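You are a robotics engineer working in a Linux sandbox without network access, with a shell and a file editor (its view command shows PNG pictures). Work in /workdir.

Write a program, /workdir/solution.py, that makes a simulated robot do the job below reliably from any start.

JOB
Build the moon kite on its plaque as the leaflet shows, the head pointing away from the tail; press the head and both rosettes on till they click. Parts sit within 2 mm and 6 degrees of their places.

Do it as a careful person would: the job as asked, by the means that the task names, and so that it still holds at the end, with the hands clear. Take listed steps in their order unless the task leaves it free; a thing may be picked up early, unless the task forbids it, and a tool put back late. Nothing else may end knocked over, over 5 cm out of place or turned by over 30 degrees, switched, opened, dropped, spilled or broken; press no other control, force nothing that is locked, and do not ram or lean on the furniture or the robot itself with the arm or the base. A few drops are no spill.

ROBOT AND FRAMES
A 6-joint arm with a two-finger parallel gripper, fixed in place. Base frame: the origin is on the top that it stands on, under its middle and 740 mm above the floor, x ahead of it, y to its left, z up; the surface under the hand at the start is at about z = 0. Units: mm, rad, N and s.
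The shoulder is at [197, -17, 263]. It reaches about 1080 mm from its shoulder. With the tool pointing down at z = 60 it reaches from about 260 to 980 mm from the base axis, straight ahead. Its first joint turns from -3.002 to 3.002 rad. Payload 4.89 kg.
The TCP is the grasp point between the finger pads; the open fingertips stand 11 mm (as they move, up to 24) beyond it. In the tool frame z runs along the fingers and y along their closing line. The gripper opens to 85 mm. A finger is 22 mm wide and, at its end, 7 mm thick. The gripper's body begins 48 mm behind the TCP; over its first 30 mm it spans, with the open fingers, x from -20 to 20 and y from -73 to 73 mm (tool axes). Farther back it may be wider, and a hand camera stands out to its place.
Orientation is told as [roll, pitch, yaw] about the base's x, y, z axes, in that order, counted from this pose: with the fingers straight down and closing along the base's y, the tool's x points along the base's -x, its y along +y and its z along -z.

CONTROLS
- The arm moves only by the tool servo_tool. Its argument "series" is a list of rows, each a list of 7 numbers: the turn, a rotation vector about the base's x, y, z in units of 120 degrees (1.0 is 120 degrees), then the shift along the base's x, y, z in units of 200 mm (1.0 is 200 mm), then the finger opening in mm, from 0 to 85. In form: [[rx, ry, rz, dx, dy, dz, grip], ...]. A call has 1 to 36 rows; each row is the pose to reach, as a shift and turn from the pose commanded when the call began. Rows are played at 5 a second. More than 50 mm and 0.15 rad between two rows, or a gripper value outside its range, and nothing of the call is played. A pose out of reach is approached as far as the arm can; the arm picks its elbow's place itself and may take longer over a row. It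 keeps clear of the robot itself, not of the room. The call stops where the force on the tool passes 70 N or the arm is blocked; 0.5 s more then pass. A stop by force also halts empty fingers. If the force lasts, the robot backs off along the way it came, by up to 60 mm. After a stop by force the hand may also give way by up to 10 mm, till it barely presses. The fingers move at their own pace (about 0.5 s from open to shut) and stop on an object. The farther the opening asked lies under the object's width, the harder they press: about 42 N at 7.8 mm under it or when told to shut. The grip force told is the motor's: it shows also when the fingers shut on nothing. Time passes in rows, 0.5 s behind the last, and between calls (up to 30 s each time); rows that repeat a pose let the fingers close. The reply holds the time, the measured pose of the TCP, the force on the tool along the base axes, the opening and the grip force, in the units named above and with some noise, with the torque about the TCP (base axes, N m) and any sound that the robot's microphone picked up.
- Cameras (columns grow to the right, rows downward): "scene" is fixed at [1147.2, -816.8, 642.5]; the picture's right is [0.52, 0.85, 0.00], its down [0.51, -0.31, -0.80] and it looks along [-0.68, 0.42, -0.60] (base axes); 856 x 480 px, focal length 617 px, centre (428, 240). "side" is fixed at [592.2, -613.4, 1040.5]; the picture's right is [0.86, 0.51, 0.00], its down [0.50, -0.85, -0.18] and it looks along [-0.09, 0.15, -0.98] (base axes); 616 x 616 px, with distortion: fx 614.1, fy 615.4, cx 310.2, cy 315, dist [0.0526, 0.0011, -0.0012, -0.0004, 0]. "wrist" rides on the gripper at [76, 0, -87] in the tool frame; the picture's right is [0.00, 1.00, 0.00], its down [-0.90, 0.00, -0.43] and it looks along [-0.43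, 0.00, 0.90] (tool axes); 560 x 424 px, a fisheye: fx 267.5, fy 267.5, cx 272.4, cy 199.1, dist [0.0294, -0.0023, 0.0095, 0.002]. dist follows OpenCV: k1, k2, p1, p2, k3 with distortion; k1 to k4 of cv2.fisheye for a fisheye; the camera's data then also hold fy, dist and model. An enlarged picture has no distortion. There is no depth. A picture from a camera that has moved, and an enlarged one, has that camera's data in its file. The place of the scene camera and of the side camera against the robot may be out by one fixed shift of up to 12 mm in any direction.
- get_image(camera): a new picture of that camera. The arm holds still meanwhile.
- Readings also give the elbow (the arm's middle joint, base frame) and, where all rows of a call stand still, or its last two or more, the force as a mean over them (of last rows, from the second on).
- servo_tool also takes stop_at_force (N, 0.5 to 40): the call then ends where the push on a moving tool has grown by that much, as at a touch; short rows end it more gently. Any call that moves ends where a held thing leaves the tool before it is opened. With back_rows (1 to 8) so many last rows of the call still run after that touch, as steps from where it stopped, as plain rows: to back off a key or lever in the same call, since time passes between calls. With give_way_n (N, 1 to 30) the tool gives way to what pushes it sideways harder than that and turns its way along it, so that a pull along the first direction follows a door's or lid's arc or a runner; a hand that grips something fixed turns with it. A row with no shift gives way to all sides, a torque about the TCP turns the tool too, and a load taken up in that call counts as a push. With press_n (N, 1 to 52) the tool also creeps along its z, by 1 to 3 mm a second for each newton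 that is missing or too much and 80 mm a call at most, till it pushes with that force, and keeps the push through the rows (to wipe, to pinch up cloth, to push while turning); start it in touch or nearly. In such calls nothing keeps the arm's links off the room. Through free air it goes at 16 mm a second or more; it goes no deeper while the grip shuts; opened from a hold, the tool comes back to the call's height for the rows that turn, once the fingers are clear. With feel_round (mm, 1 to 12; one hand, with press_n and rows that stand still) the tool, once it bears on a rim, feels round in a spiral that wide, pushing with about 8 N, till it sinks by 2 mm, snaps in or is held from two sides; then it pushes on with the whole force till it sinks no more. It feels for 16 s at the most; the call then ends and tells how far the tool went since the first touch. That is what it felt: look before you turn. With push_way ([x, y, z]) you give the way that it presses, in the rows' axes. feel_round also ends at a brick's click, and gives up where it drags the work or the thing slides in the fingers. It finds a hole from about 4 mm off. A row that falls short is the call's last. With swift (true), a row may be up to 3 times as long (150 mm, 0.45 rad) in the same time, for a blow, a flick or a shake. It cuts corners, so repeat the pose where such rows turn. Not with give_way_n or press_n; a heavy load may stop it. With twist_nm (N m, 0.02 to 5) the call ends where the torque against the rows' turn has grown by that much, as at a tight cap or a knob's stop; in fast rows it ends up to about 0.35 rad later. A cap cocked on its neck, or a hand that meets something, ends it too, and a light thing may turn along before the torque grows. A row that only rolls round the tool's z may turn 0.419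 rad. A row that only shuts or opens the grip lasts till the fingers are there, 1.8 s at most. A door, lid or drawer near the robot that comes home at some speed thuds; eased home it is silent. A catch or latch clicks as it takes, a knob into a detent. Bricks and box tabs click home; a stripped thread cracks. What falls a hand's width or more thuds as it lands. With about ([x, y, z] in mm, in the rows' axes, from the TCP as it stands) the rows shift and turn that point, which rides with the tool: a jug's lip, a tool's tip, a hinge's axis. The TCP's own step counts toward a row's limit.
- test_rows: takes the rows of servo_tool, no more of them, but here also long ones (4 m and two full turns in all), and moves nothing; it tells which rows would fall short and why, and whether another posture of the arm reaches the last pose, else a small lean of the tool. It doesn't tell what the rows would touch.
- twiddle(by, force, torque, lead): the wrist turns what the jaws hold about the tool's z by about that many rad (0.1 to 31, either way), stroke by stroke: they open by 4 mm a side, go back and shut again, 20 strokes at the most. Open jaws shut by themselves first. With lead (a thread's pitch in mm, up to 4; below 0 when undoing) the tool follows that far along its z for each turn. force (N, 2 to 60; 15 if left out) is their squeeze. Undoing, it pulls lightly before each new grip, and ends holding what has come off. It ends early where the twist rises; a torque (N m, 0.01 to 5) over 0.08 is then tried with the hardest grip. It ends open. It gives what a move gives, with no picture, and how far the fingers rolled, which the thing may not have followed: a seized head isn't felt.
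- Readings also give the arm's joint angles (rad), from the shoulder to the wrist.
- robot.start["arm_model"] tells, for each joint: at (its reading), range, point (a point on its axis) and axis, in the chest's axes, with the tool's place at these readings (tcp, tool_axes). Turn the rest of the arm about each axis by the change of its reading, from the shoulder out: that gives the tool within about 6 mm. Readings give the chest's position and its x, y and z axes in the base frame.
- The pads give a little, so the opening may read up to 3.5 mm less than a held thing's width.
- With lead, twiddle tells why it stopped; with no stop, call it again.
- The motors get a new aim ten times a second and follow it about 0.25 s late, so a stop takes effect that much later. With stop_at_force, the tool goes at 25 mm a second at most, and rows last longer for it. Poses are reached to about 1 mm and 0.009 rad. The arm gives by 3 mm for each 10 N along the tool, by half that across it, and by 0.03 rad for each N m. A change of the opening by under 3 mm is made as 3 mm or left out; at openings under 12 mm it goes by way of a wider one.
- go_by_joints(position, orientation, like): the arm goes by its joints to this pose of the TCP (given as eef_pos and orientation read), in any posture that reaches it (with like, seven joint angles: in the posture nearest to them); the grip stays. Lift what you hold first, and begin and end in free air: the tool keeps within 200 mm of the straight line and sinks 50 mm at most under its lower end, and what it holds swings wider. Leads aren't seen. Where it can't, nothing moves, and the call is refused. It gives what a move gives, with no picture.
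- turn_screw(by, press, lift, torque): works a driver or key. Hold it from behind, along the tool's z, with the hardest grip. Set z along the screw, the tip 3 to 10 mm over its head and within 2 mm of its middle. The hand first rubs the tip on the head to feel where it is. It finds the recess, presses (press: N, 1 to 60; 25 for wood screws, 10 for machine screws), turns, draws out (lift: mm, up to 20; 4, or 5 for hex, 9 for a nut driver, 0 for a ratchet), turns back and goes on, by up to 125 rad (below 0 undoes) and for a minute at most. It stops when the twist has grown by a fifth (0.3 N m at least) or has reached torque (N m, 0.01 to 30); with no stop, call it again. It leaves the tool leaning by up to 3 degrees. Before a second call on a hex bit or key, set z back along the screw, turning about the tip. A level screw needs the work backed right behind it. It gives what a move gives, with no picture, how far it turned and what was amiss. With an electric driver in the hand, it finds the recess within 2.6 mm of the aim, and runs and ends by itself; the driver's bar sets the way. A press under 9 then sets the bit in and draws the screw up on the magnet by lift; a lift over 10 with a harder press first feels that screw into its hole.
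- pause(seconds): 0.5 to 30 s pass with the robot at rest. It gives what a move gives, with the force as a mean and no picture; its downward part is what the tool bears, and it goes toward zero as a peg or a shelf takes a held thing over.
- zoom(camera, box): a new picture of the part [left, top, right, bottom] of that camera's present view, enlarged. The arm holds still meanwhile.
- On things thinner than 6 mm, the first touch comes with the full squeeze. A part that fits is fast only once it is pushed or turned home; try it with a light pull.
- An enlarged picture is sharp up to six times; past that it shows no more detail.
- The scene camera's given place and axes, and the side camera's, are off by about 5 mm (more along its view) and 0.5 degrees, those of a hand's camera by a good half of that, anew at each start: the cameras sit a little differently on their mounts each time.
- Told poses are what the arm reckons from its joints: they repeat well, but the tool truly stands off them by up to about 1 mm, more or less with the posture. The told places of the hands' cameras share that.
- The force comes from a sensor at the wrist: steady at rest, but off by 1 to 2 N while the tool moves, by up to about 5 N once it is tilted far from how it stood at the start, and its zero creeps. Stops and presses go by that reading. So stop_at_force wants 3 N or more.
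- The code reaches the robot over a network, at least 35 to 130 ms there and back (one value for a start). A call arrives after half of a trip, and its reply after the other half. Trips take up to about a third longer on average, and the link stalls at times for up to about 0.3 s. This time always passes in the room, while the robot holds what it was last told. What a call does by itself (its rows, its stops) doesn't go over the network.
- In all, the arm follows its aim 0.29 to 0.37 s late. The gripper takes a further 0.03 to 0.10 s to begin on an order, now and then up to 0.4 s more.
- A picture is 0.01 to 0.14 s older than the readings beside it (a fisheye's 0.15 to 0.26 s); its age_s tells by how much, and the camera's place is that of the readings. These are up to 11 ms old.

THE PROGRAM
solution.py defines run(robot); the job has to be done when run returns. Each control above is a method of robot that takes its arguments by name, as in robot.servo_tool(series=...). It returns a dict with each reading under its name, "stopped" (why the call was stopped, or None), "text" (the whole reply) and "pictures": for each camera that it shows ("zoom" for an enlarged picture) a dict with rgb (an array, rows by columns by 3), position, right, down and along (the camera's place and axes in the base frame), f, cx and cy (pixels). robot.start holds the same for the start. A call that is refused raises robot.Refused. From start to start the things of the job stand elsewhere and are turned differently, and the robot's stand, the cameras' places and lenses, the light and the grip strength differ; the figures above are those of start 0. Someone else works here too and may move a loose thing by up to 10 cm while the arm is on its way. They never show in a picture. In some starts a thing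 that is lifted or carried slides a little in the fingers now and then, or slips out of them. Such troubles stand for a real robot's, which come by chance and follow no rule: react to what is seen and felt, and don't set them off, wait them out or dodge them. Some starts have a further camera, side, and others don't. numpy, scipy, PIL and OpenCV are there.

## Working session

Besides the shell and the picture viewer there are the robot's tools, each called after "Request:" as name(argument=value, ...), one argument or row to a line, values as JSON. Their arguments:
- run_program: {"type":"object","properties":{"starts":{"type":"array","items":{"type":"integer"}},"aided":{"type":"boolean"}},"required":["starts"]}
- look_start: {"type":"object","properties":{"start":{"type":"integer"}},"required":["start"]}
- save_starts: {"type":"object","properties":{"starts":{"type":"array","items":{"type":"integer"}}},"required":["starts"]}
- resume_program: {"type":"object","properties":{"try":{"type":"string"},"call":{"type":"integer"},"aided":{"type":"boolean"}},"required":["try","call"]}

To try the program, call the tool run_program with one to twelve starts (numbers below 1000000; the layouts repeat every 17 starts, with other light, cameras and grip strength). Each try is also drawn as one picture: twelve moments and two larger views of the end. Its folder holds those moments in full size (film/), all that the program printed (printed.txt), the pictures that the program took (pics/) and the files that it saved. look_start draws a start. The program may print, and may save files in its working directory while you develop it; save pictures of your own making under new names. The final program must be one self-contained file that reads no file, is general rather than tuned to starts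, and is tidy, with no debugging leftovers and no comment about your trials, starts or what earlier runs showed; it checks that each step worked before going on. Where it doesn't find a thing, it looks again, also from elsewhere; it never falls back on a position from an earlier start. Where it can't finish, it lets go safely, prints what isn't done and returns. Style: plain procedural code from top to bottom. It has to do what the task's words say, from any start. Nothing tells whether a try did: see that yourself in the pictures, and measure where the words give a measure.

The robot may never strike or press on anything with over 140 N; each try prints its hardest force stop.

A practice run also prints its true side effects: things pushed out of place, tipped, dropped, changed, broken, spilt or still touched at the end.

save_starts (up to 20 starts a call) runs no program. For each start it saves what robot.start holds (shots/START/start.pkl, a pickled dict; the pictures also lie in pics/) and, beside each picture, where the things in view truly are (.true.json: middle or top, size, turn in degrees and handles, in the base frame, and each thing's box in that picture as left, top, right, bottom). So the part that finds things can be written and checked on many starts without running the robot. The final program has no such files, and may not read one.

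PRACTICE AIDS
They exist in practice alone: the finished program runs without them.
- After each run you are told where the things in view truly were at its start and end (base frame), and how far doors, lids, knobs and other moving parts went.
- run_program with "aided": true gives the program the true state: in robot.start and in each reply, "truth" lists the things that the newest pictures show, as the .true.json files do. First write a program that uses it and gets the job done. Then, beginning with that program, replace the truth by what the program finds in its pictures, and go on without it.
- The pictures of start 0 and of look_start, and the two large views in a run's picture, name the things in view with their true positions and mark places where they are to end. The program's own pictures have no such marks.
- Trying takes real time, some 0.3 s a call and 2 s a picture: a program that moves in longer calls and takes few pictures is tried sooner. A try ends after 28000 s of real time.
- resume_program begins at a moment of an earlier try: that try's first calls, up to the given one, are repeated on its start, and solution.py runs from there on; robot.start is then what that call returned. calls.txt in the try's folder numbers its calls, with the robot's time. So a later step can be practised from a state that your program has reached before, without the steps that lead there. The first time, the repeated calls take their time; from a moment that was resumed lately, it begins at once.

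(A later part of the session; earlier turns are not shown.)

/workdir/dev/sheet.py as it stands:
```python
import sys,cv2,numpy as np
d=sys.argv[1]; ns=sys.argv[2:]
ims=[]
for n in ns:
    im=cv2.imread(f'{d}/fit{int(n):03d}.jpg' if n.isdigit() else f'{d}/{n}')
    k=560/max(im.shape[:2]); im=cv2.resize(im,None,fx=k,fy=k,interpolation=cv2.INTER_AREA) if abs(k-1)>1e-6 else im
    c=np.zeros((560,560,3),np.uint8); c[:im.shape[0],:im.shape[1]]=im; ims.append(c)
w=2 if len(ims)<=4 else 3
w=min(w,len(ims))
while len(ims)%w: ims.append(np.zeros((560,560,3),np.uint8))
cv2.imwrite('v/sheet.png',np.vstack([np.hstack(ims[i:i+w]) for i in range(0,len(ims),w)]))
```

```bash
cd /workdir && grep -n "70 N" -m2 runs/011_start19/calls.txt | cut -c1-900; sed -n '/^> fetch head/,$p' runs/011_start15/log.txt | grep -v "^> \(off_seat\|see_in\|track\)" | cut -c1-200
```

```text
> fetch head (0, 84, 50)
> sightings head
< sightings ['(646.28 -540.95 14.00 | 0.00 0.00 -24.00)'] cpu 0.6
> examine head (0, 84, 50)
  c152 servo_tool 17  t201 [645.5, -540.7, 96.9] [0.0, 0.002, -1.575] F [-0.4, -0.2, 0.0]  g 85.2 0.0 
  c153 zoom {'camera': 'wrist', 'box': [195, 89, 331, 258]}
  fit#44 head (662.73 -535.59 13.32 | -0.07 -0.12 112.43) share 0.95 d [-0.32 -0.07 -0.68 -0.06 -0.12  0.43] f829
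  c154 servo_tool 16  t205 [662.9, -536.2, 91.5] [0.002, 0.004, -0.025] F [-0.4, 0.0, -0.6]  g 38.0 0.1 
  c155 servo_tool 4  t207 [662.6, -535.8, 58.3] [0.002, 0.004, -0.025] F [0.3, -0.1, -0.1]  g 38.0 0.0 
  c156 zoom {'camera': 'wrist', 'box': [233, 152, 313, 255]}
  fit#45 head (662.47 -536.28 13.62 | 0.11 0.23 112.29) share 0.97 d [ 0.21 -0.14  0.3   0.11  0.23  0.29] f1427
< examine ['(662.47 -536.28 13.62 | 0.00 0.00 112.29)', [[0, 0, 4.3, 28], 0.0]] cpu 0.4
> grasp head ((0, 0, np.float64(4.300491276914028), 28), np.float64(0.0))
  c157 servo_tool 1  t208 [662.5, -536.8, 42.9] [0.002, 0.004, -0.025] F [0.1, 0.4, 0.0]  g 38.0 0.1 
  c158 servo_tool 6 {'stop_at_force': 5} t210 [662.6, -536.7, 26.2] [0.002, 0.004, -0.025] F [-0.1, -0.2, 0.4]  g 38.0 0.0 
  c159 servo_tool 3  t212 [662.6, -536.7, 26.2] [0.002, 0.004, -0.025] F [0.4, -0.1, 0.9]  g 27.6 42.9 
  c160 servo_tool 6  t214 [662.5, -536.7, 89.2] [0.002, 0.004, -0.025] F [-0.2, -0.2, -0.7]  g 27.6 42.8 
< grasp True cpu 0.0
< fetch (662.47 -536.28 13.62 | 0.00 0.00 112.29) cpu 1.0
> put_on head (0, 84, 50)
> line_up head (0, 84, 50)
< off_seat [ 103.55 -319.89   26.96   -0.      0.      1.89] cpu 0.0
  c161 servo_tool 12  t217 [543.0, -308.5, 88.6] [0.002, 0.004, -0.025] F [0.0, 0.1, 0.1]  g 27.6 42.4 
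  c162 servo_tool 17  t221 [542.9, -308.2, 88.9] [-0.002, 0.004, -1.915] F [0.2, -0.4, -0.3]  g 27.6 43.4 
  c163 servo_tool 5  t222 [536.5, -224.6, 89.0] [-0.002, 0.003, -1.913] F [-0.4, -0.2, -0.2]  g 27.6 42.9 
  c164 servo_tool 5  t224 [536.7, -224.5, 75.3] [-0.002, 0.004, -1.915] F [0.2, -0.1, 0.1]  g 27.6 42.8 
  c165 get_image {'camera': 'wrist'}
  fit#46 plaque (543.07 -307.59 -0.04 | -0.03 0.00 3.94) share 0.15 d [ 0.1   0.37 -0.04 -0.03  0.    0.03] f268
  fit#47 plaque (541.42 -283.28 -0.07 | -0.02 0.01 3.95) share 0.15 d [-1.26  9.74 -0.07 -0.02  0.01  2.04] f268
< track_plaque True cpu 0.4
  c166 zoom {'camera': 'wrist', 'box': [229, 182, 315, 286]}
  fit#48 head (536.64 -224.24 62.20 | -0.70 0.30 4.16) share 0.57 d [-0.43  0.29 -0.52 -0.75  0.12  0.07] f1390
< see_in_hand True cpu 0.1
< off_seat [ -0.71 -24.78  12.3   -0.01   0.01   0.  ] cpu 0.0
< off_seat [ -0.71 -24.78  12.3   -0.01   0.01   0.  ] cpu 0.0
  c167 servo_tool 1  t226 [536.9, -224.4, 88.5] [-0.002, 0.004, -1.915] F [-0.4, -0.3, -0.4]  g 27.6 43.0 
  c168 servo_tool 1  t227 [535.6, -200.1, 89.0] [0.0, 0.012, -1.915] F [-0.5, -0.6, -0.5]  g 27.6 42.3 
  c169 servo_tool 5  t228 [535.5, -200.2, 76.2] [0.0, 0.012, -1.915] F [-0.2, 0.0, 0.1]  g 27.6 42.8 
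  c170 get_image {'camera': 'wrist'}
  fit#49 plaque (541.66 -283.26 -0.05 | -0.02 -0.00 3.96) share 0.12 d [ 0.25  0.01 -0.05 -0.02 -0.    0.01] f268
  fit#50 plaque (542.70 -298.76 -0.00 | -0.03 -0.02 3.94) share 0.12 d [ 1.06 -6.52 -0.   -0.03 -0.02  1.99] f268
< track_plaque False cpu 0.5
  c171 servo_tool 1  t230 [535.3, -199.9, 91.7] [0.0, 0.012, -1.915] F [0.1, -0.1, -0.4]  g 27.6 43.3 
  c172 servo_tool 7  t232 [541.1, -283.9, 170.1] [0.0, -0.002, -1.915] F [-0.4, 0.0, -0.2]  g 27.6 42.9 
  c173 get_image {'camera': 'wrist'}
  fit#51 plaque (540.76 -278.72 -0.24 | -0.11 -0.03 3.98) share 0.23 d [-0.34  4.59 -0.24 -0.11 -0.03  0.03] f268
< track_plaque True cpu 0.1
< off_seat [  0.01 -89.29 107.24  -0.02   0.01   0.  ] cpu 0.0
  c174 servo_tool 6  t234 [535.2, -194.9, 89.6] [0.002, 0.014, -1.915] F [0.1, -0.1, -0.6]  g 27.6 42.6 
  c175 servo_tool 5  t236 [534.7, -195.4, 75.8] [0.002, 0.014, -1.915] F [-0.5, 0.1, 0.3]  g 27.6 43.1 
  c176 get_image {'camera': 'wrist'}
  fit#52 plaque (541.72 -283.74 0.04 | 0.01 -0.01 3.98) share 0.11 d [ 0.6  -5.07  0.04  0.01 -0.01 -0.  ] f268
  fit#53 plaque (542.13 -289.95 0.06 | -0.00 -0.01 3.97) share 0.12 d [ 1.62  3.67  0.06 -0.   -0.01 -0.01] f268
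< track_plaque False cpu 0.4
  c177 zoom {'camera': 'wrist', 'box': [228, 181, 314, 286]}
  fit#54 head (534.65 -195.20 62.42 | 0.10 0.18 3.90) share 0.53 d [-0.08 -0.17 -0.28  0.29  0.24 -0.26] f1376
< see_in_hand True cpu 0.1
< off_seat [-0.26 -0.37 12.82  0.    0.   -0.  ] cpu 0.0
< line_up True cpu 1.6
  c178 servo_tool 2  t237 [534.7, -195.4, 75.8] [0.002, 0.014, -1.915] F [-0.4, -0.2, 0.2]  g 27.6 42.9 
  c179 servo_tool 9 {'stop_at_force': 8} t240 [534.7, -195.2, 62.9] [0.009, 0.014, -1.914] F [-0.2, 0.0, 0.2]  g 27.6 42.7 
  c180 zoom {'camera': 'wrist', 'box': [228, 181, 314, 286]}
  fit#55 head (534.72 -194.93 49.61 | -0.44 -0.50 3.98) share 0.53 d [-0.02  0.13  0.09 -0.26 -0.3   0.06] f1376
< see_in_hand True cpu 0.1
< off_seat [-0.18 -0.06  0.01 -0.   -0.01 -0.  ] cpu 0.0
> press
  c181 servo_tool 4  t242 [535.0, -195.6, 60.0] [0.009, 0.012, -1.914] F [0.3, 0.1, -0.2]  g 27.6 42.9 
  c182 servo_tool 2  t243 [535.0, -195.6, 59.9] [0.009, 0.014, -1.915] F [0.3, 0.0, -0.2]  g 27.6 43.0 
< press None cpu 0.0
  c183 zoom {'camera': 'wrist', 'box': [228, 181, 314, 286]}
  fit#56 head (535.04 -195.31 46.62 | -0.51 -0.50 4.04) share 0.46 d [ 0.02  0.02  0.01 -0.07  0.01  0.08] f1376
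  fit#57 head (539.21 -183.53 46.27 | 1.68 1.07 3.56) share 0.13 d [-2.08 -4.34 -0.35  2.14  1.52 -6.42] f1376
  fit#58 head (538.38 -185.56 45.44 | 8.18 -3.47 2.70) share 0.14 d [-0.34 -7.55 -0.17  1.05  1.14  4.85] f1376
  fit#59 head (539.53 -182.50 45.86 | -6.67 3.01 4.40) share 0.12 d [-1.53 -3.24 -1.31  1.92  0.78 -5.25] f1376
  fit#60 head (537.61 -187.30 44.80 | 13.20 -8.71 0.81) share 0.17 d [-1.08 -9.36  0.83 -1.67 -0.43  3.97] f1376
  fit#61 head (539.88 -181.38 45.82 | -15.22 6.59 4.47) share 0.11 d [ 0.85 -2.98 -1.59  0.87 -0.1   1.49] f1376
< see_in_hand True cpu 0.4
< off_seat [ 0.11 -0.45 -2.98 -0.01 -0.01 -0.  ] cpu 0.0
  c184 servo_tool 3  t245 [535.0, -195.6, 59.9] [0.009, 0.014, -1.915] F [0.4, 0.1, 0.1]  g 39.6 0.0 
  c185 servo_tool 2  t246 [534.5, -195.1, 90.5] [0.009, 0.014, -1.915] F [0.4, -0.2, -0.4]  g 39.6 0.0 
< put_on True cpu 2.0
> inspect head (0, 84, 50)
  c186 servo_tool 1  t247 [534.7, -195.3, 92.5] [0.009, 0.012, -1.914] F [0.2, 0.8, -0.2]  g 85.2 0.0 
  c187 servo_tool 4  t248 [534.4, -194.8, 124.9] [0.003, 0.0, -1.915] F [-0.7, -0.2, 0.0]  g 85.2 0.1 
  c188 get_image {'camera': 'wrist'}
  fit#62 plaque (541.13 -277.57 0.23 | -0.00 -0.04 3.93) share 0.18 d [ 0.45  1.12  0.23 -0.   -0.04 -0.05] f268
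  fit#63 plaque (543.18 -307.39 0.25 | 0.03 -0.05 3.93) share 0.20 d [ -1.7  -10.54   0.25   0.03  -0.05  -2.05] f268
< track_plaque False cpu 0.4
  c189 servo_tool 7  t251 [540.3, -278.9, 170.3] [0.003, 0.0, -1.915] F [0.1, -0.1, 0.0]  g 85.2 0.1 
  c190 get_image {'camera': 'wrist'}
  fit#64 plaque (540.80 -278.41 -0.01 | -0.11 -0.02 3.98) share 0.24 d [ 0.06  0.32 -0.01 -0.11 -0.02  0.01] f268
< track_plaque True cpu 0.1
  c191 servo_tool 7  t253 [534.8, -194.7, 124.9] [0.003, 0.0, -1.913] F [0.2, -0.2, -0.2]  g 85.2 0.0 
  c192 get_image {'camera': 'wrist'}
  fit#65 plaque (541.37 -281.64 0.22 | 0.02 -0.07 3.92) share 0.18 d [ 0.34 -3.27  0.22  0.02 -0.07 -0.06] f268
  fit#66 plaque (543.15 -307.47 0.21 | 0.03 -0.05 3.93) share 0.19 d [ -1.8  -10.94   0.21   0.03  -0.05  -2.06] f268
< track_plaque False cpu 0.4
  c193 zoom {'camera': 'wrist', 'box': [241, 142, 304, 227]}
  fit#67 head (549.80 -207.86 51.84 | -0.57 -0.63 4.13) share 0.05 d [ 13.9  -14.34   1.98  -0.46  -0.61   0.14] f1738
< inspect None cpu 1.0
> fetch head (0, 84, 50)
> sightings head
< sightings [] cpu 0.6
> examine head (0, 84, 50)
  c194 servo_tool 10  t257 [534.7, -194.6, 132.9] [0.002, -0.002, -1.086] F [-0.1, 0.1, -0.9]  g 85.2 0.1 
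  c195 zoom {'camera': 'wrist', 'box': [195, 89, 331, 258]}
  fit#68 head (532.06 -168.44 28.41 | 15.91 -12.82 -9.95) share 0.78 d [  4.85  -0.58 -21.42  16.08 -12.45   3.81] f829
  c196 servo_tool 8  t260 [528.7, -171.9, 72.8] [0.322, 0.155, -1.276] F [0.2, 0.3, 0.8]  g 38.4 0.1 
  c197 zoom {'camera': 'wrist', 'box': [213, 163, 291, 263]}
  fit#69 head (532.59 -167.24 27.05 | -29.20 -8.42 -11.92) share 0.90 d [ -0.1   -0.52  -1.36 -29.92  -5.18 -13.79] f1454
  c198 servo_tool 1  t261 [528.7, -171.8, 92.1] [0.322, 0.154, -1.276] F [-0.2, 0.6, 0.4]  g 38.4 0.1 
  c199 servo_tool 20  t266 [530.5, -166.4, 91.8] [-0.169, -0.004, 0.952] F [-0.8, 0.5, 0.0]  g 38.4 0.0 
  c200 servo_tool 6  t268 [531.1, -164.8, 91.9] [-0.147, 0.124, 1.342] F [0.0, 0.1, -0.1]  g 38.4 0.1 
  c201 servo_tool 4  t269 [530.5, -164.7, 74.6] [-0.147, 0.124, 1.342] F [0.0, -0.2, 0.0]  g 38.4 0.1 
  c202 zoom {'camera': 'wrist', 'box': [239, 193, 319, 259]}
  fit#70 head (533.04 -168.48 26.65 | -29.07 -8.82 -11.84) share 0.97 d [ -0.6    9.47  -0.4  -29.    -8.67  -2.08] f1831
< examine ['(533.04 -168.48 26.65 | -29.07 -8.82 -11.84)', [[0, 0, 1.57, 28], -0.38]] cpu 0.6
> grasp head ((0, 0, 1.5707963267948966, 28), np.float64(-0.3839724354387525))
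  c203 servo_tool 1  t270 [529.0, -163.5, 58.0] [-0.155, 0.126, 1.342] F [0.0, -0.4, 0.0]  g 38.4 0.1 
  c204 servo_tool 5 {'stop_at_force': 5} t272 [531.3, -166.1, 42.5] [-0.155, 0.126, 1.342] F [-0.1, 0.7, -0.1]  g 38.4 0.1 
  c205 servo_tool 3  t273 [531.2, -166.1, 42.5] [-0.155, 0.126, 1.342] F [0.0, 0.3, -0.1]  g 28.1 42.2 
  c206 servo_tool 5  t275 [531.2, -166.0, 91.4] [-0.155, 0.126, 1.342] F [-0.1, -0.3, -0.8]  g 28.1 43.1 
< grasp True cpu 0.0
< fetch (533.04 -168.48 26.65 | -29.07 -8.82 -11.84) cpu 1.2
> put_on head (0, 84, 50)
> line_up head (0, 84, 50)
< off_seat [-0.07 26.16 25.77 -0.52 -0.08 -0.31] cpu 0.0
  c207 servo_tool 1  t276 [531.1, -166.0, 91.3] [-0.155, 0.126, 1.342] F [-0.2, -0.3, -0.7]  g 28.1 43.0 
  c208 servo_tool 7  t278 [536.0, -200.6, 91.4] [0.002, -0.375, 1.64] F [-0.2, 0.0, 0.0]  g 28.1 42.9 
  c209 servo_tool 5  t280 [536.0, -200.8, 77.6] [0.002, -0.373, 1.641] F [0.4, 0.3, 0.6]  g 28.1 42.9 
  c210 get_image {'camera': 'wrist'}
  fit#71 plaque (542.07 -283.28 -0.55 | -0.03 -0.04 3.92) share 0.19 d [ 0.93 -4.95 -0.55 -0.03 -0.04 -0.06] f268
  fit#72 plaque (535.98 -194.28 -0.53 | 0.04 -0.03 3.92) share 0.11 d [ 1.19 -0.   -0.53  0.04 -0.03 -2.07] f268
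< track_plaque False cpu 0.4
  c211 servo_tool 1  t281 [535.9, -200.2, 91.5] [0.002, -0.373, 1.641] F [0.4, 0.6, -0.4]  g 28.1 42.6 
  c212 servo_tool 8  t284 [540.2, -278.5, 170.3] [-0.003, -0.002, 1.639] F [0.1, 0.3, -0.7]  g 28.1 43.0 
  c213 get_image {'camera': 'wrist'}
  fit#73 plaque (541.49 -279.77 -0.52 | -0.04 0.01 3.97) share 0.16 d [ 0.59 -1.41 -0.52 -0.04  0.01 -0.01] f268
  fit#74 plaque (543.43 -307.96 -0.55 | -0.06 -0.01 3.96) share 0.26 d [-0.13  3.47 -0.55 -0.06 -0.01 -0.02] f268
< track_plaque True cpu 0.3
< off_seat [ -1.27 -54.42 104.76  -0.38  -0.     0.  ] cpu 0.0
  c214 servo_tool 5  t286 [538.3, -230.1, 90.9] [0.0, -0.375, 1.642] F [-0.1, 0.2, 0.4]  g 28.1 43.1 
  c215 servo_tool 5  t287 [538.3, -230.1, 77.5] [0.0, -0.374, 1.642] F [0.3, 0.0, 1.0]  g 28.1 43.1 
  c216 get_image {'camera': 'wrist'}
  fit#75 plaque (543.60 -307.97 -0.64 | -0.01 -0.05 3.91) share 0.29 d [ 0.18 -0.03 -0.64 -0.01 -0.05 -0.05] f268
< track_plaque True cpu 0.1
  c217 zoom {'camera': 'wrist', 'box': [229, 222, 313, 283]}
  fit#76 head (537.95 -223.81 62.58 | -0.16 -0.37 4.34) share 0.72 d [ 0.26  0.3   0.06  0.14 -0.27  0.13] f1716
< see_in_hand True cpu 0.1
< off_seat [ 0.16  0.34 13.23 -0.   -0.01  0.01] cpu 0.0
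< line_up True cpu 0.9
  c218 servo_tool 2  t289 [538.3, -230.2, 77.4] [0.009, -0.379, 1.63] F [-0.1, 0.1, 0.7]  g 28.1 43.1 
  c219 servo_tool 9 {'stop_at_force': 8} t291 [538.2, -230.7, 71.2] [0.007, -0.38, 1.63] F [-0.3, 1.2, 2.4] STOP stopped in row 7: the force on the tool changed by as much as was aske g 28.1 43.0 
  c220 zoom {'camera': 'wrist', 'box': [229, 223, 313, 283]}
  fit#77 head (537.77 -224.33 56.31 | 0.15 0.01 3.78) share 0.78 d [-0.02  0.01 -0.01  0.01 -0.05 -0.07] f1716
< see_in_hand True cpu 0.1
< off_seat [-0.05 -0.15  6.96  0.    0.   -0.  ] cpu 0.0
> press
  c221 servo_tool 4  t292 [538.2, -230.8, 70.7] [0.009, -0.382, 1.63] F [-1.2, 1.7, 8.1]  g 28.1 42.6 
  c222 servo_tool 4  t294 [538.3, -230.7, 70.1] [0.009, -0.384, 1.63] F [-2.5, 3.0, 13.8]  g 28.1 42.6 
  c223 servo_tool 4  t295 [538.2, -230.7, 68.6] [0.009, -0.386, 1.63] F [-3.3, 4.2, 17.5]  g 28.1 43.2 
  c224 servo_tool 4  t297 [538.3, -230.8, 68.1] [0.009, -0.388, 1.63] F [-4.1, 5.0, 22.2]  g 28.1 42.7 
  c225 servo_tool 4  t298 [538.4, -231.4, 67.7] [0.009, -0.388, 1.63] F [-4.5, 4.7, 24.8]  g 28.1 43.4 
  c226 servo_tool 3  t300 [538.3, -231.3, 63.5] [0.007, -0.384, 1.63] F [-3.7, 4.3, 18.8]  g 28.1 42.5 heard: snap
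  c227 servo_tool 3  t301 [538.3, -231.2, 63.6] [0.007, -0.381, 1.63] F [-0.4, 1.2, 4.1]  g 28.1 42.8 
< press None cpu 0.0
  c228 servo_tool 3  t302 [538.2, -231.2, 62.6] [0.007, -0.381, 1.63] F [0.0, 0.3, 0.3]  g 40.4 0.1 
  c229 servo_tool 4  t304 [537.9, -231.1, 92.7] [0.007, -0.381, 1.63] F [0.0, 0.3, 0.7]  g 40.4 0.1 
< put_on True cpu 1.0
> inspect head (0, 84, 50)
  c230 servo_tool 8  t306 [537.7, -224.2, 124.2] [-0.001, 0.002, 1.632] F [-0.1, -0.1, -0.4]  g 85.2 0.0 
  c231 get_image {'camera': 'wrist'}
  fit#78 plaque (543.56 -308.23 -0.57 | -0.05 0.01 3.97) share 0.34 d [-0.06 -0.26 -0.57 -0.05  0.01  0.05] f268
< track_plaque True cpu 0.1
  c232 zoom {'camera': 'wrist', 'box': [239, 164, 303, 247]}
  fit#79 head (537.76 -225.36 50.50 | 3.02 0.13 4.30) share 0.82 d [-0.06 -0.96  1.14  3.06  0.13  0.33] f1782
< inspect (537.76 -225.36 50.50 | 3.02 0.13 4.30) cpu 0.1
< off_seat [-0.06 -0.96  1.14  0.05  0.    0.01] cpu 0.0
  c233 servo_tool 6  t309 [543.2, -308.0, 199.8] [-0.001, 0.0, 1.632] F [-0.5, 0.5, 0.0]  g 85.2 0.1 
```

```bash
cd /workdir && grep -h "fit#.* wing" runs/011_start1[1-5]/log.txt | cut -c1-90; python3 dev/sheet.py runs/011_start15 46 47 51 $(grep "fit#.* wing" runs/011_start15/log.txt | tail -3 | sed 's/.*#\([0-9]*\).*/\1/'); grep -n -m3 "70 N" -r runs/011_start19/*.txt | cut -c1-600
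```

```text
  fit#11 wing (266.33 -412.77 23.86 | -1.70 -0.46 1.43) share 0.86 d [-3.04  1.85 -0.14 -1
  fit#12 wing (266.35 -412.78 23.70 | 0.17 -0.21 1.40) share 0.89 d [ 0.02  0.17 -0.16  0.
  fit#14 wing (549.09 -313.33 60.86 | -0.02 -0.20 -1.48) share 0.79 d [ 0.07  0.14  0.25  
  fit#15 wing (549.58 -313.75 38.27 | 0.16 -0.34 -1.53) share 0.76 d [-0.05 -0.    0.06 -0
  fit#17 wing (549.60 -313.26 36.18 | -1.83 -0.50 -1.39) share 0.79 d [ 0.08  0.12  0.43 -
  fit#9 wing (229.84 -421.87 23.98 | -0.64 -0.18 -1.90) share 0.89 d [ 2.43  0.86 -0.02 -0
  fit#10 wing (229.63 -422.15 23.97 | -0.45 -0.12 -1.91) share 0.90 d [ 2.29 -0.1  -0.01 -
  fit#12 wing (513.14 -320.68 61.50 | -0.44 0.10 -83.96) share 0.86 d [-0.05  0.04  0.02 -
  fit#13 wing (513.23 -320.44 36.30 | -0.32 -0.18 -83.95) share 0.80 d [-0.08  0.02  0.03 
  fit#15 wing (513.52 -320.20 36.42 | -1.35 -0.28 -83.91) share 0.80 d [-0.41  0.36  0.46 
  fit#9 wing (279.68 -421.38 23.97 | -0.46 -0.26 -2.10) share 0.88 d [-4.2   0.94 -0.03 -0
  fit#10 wing (279.56 -421.40 23.92 | -0.14 -0.19 -2.11) share 0.89 d [-0.32  0.14 -0.05 -
  fit#12 wing (516.60 -305.96 59.89 | -0.33 -0.09 -0.53) share 0.80 d [-9.1   0.31 -1.41 -
  fit#14 wing (524.84 -306.34 60.50 | 0.11 0.16 -0.04) share 0.80 d [ 0.05 -0.02  0.02 -0.
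  fit#15 wing (525.04 -306.53 35.91 | -0.63 -0.15 0.02) share 0.75 d [-0.11  0.06 -0.01 -0
  fit#17 wing (525.03 -306.53 36.39 | -1.69 -0.41 0.14) share 0.79 d [-0.22 -0.1   0.55 -1
  fit#9 wing (279.89 -423.01 24.15 | -0.76 -0.05 -1.47) share 0.89 d [ 0.63  0.52  0.15 -0
  fit#10 wing (280.12 -422.98 23.81 | -0.36 -0.05 -1.49) share 0.90 d [ 0.05  0.21 -0.34 -
  fit#12 wing (539.43 -320.52 61.56 | -0.42 0.24 -1.50) share 0.81 d [-0.26 -0.64  0.04 -0
  fit#13 wing (540.91 -320.42 37.04 | -0.68 -0.07 -1.45) share 0.78 d [-0.07  0.06  0.01 -
  fit#15 wing (540.60 -320.23 36.32 | -1.80 -0.23 -1.44) share 0.83 d [ 0.21 -0.02  0.52 -
  fit#9 wing (279.35 -422.05 24.02 | -1.67 -0.47 -1.70) share 0.87 d [ 4.51  1.78  0.02 -1
  fit#10 wing (279.35 -421.96 23.95 | -1.21 -0.35 -1.73) share 0.88 d [-0.18  0.27 -0.07 -
  fit#12 wing (540.87 -290.10 60.91 | -0.79 -0.08 4.09) share 0.76 d [-0.07 -0.54  0.16 -0
  fit#13 wing (541.66 -290.13 36.71 | -0.51 -0.20 4.06) share 0.73 d [-0.07 -0.02 -0.05 -0
  fit#15 wing (541.63 -290.06 36.33 | -2.00 -0.48 4.06) share 0.78 d [ 0.21 -0.25  0.65 -1
runs/011_start19/log.txt:41:  c23 servo_tool 3  t34 [277.3, -335.8, 39.2] [-0.002, 0.004, -0.031] F [-0.5, -0.5, -0.1] STOP stopped in row 1: the force on the tool passed its limit at 70 N (the  g 47.5 42.8 stops so far: 1, the hardest at 70 N
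runs/011_start19/log.txt:42:  c24 servo_tool 4  t36 [277.2, -335.5, 83.1] [-0.004, 0.004, -0.031] F [0.0, -0.3, -0.8] STOP stopped in row 4: the held thing left the tool; the commanded pose is  g 35.3 0.1 stops so far: 1, the hardest at 70 N
runs/011_start19/log.txt:55:  c25 servo_tool 1  t38 [277.5, -335.4, 92.3] [-0.002, 0.005, -0.031] F [-0.7, -0.4, -0.6]  g 85.1 0.1 stops so far: 1, the hardest at 70 N
runs/011_start19/printed.txt:2:n: fetch 8, put_on False 1, descents 8, survey 1, press_home 1, snaps 3, stops 4, leant 0 {' snap | stops so far: 1, the hardest at 70 N'}
```

View /workdir/v/sheet.png

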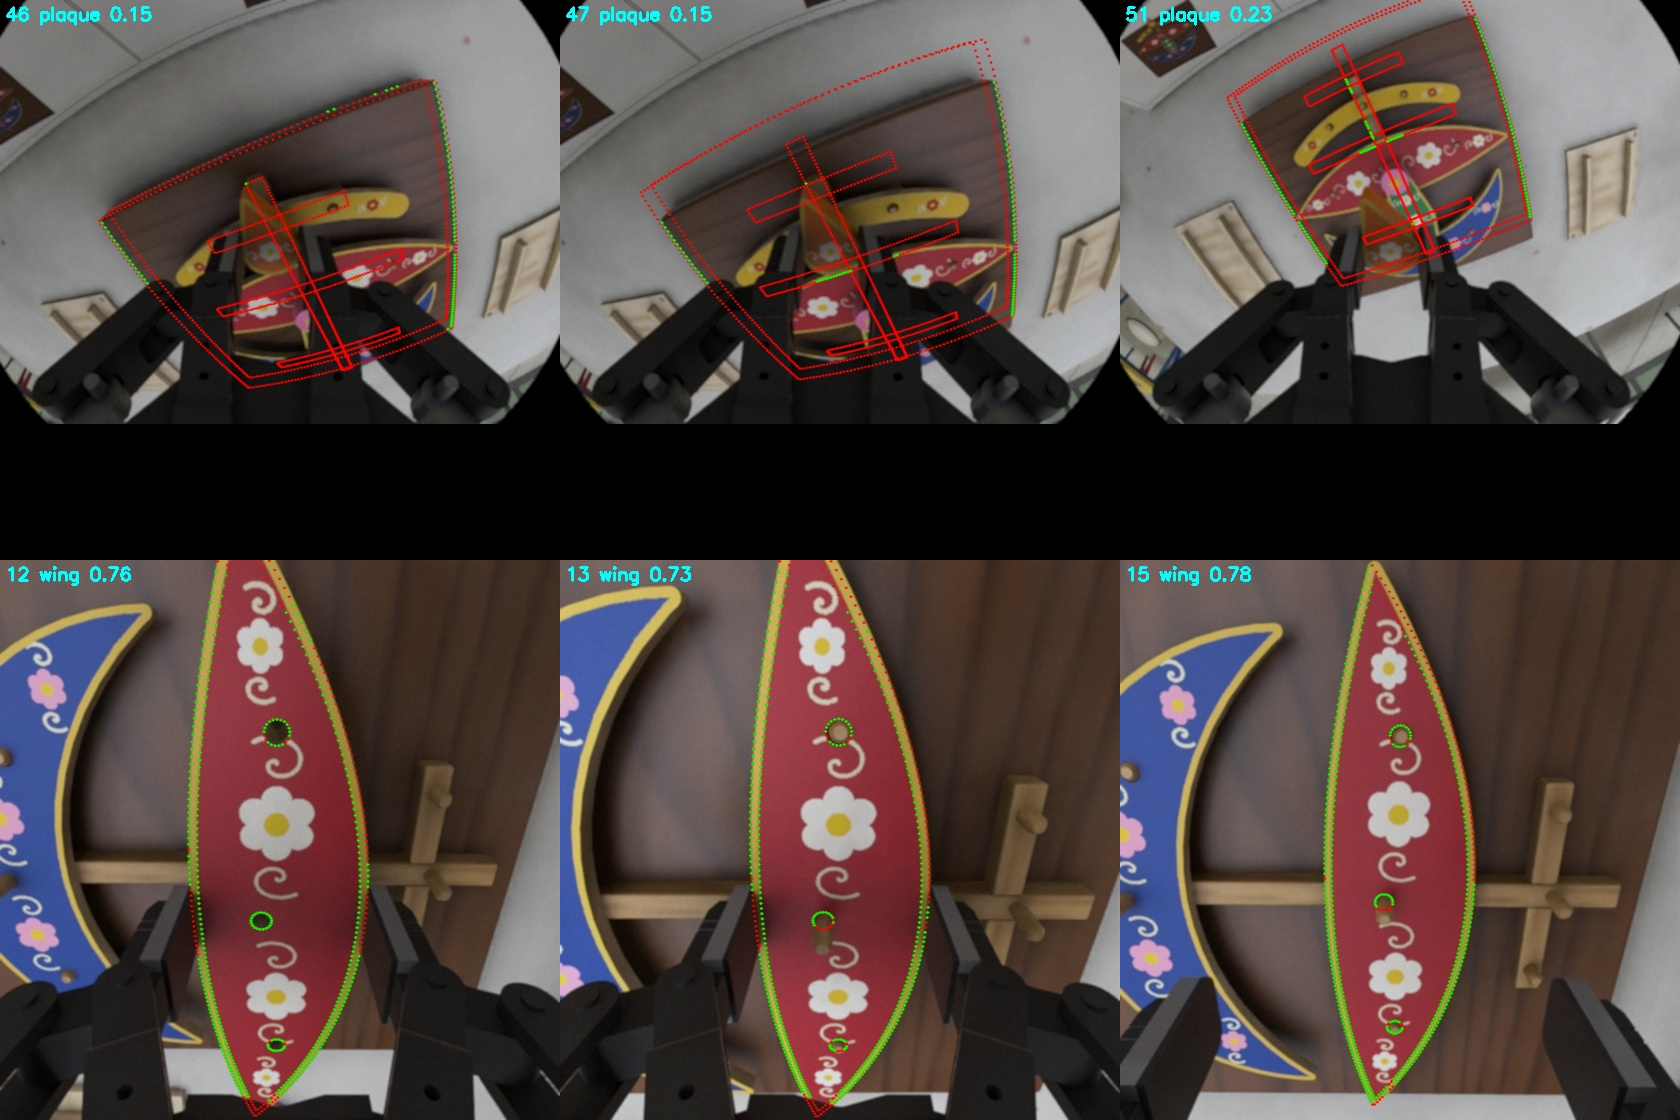

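```bash
cd /workdir && for d in runs/01*_start*; do awk -v d=$d '/^> fetch/{n=$3} /left the tool/{print d,n,$1,$3,$4,$5,$6,$7}' $d/log.txt; done; sed -n 20,26p runs/011_start19/calls.txt | cut -c1-400; python3 dev/sheet.py runs/011_start19 2 3
```

```text
runs/010_start5 tail c24 4 t36 [226.5, -260.7, 83.4]
runs/010_start6 tail c24 4 t37 [283.8, -312.7, 82.8]
runs/010_start6 rosette c102 16 t139 [662.5, -388.6, 88.9]
runs/010_start7 tail c26 13 t40 [400.1, -307.5, 82.6]
runs/011_start16 waist c68 4 t91 [790.1, -266.9, 83.8]
runs/011_start18 wing c47 13 t63 [387.8, -272.1, 81.1]
runs/011_start19 tail c24 4 t36 [277.2, -335.5, 83.1]
runs/011_start20 tail c25 13 t40 [496.8, -313.5, 82.6]
runs/011_start23 tail c25 13 t37 [405.1, -377.3, 82.5]
20 30.6 s zoom
21 31.6 s servo_tool
22 33.4 s servo_tool
23 34.2 s servo_tool
24 35.7 s servo_tool
25 37.9 s servo_tool
26 39.2 s servo_tool
```

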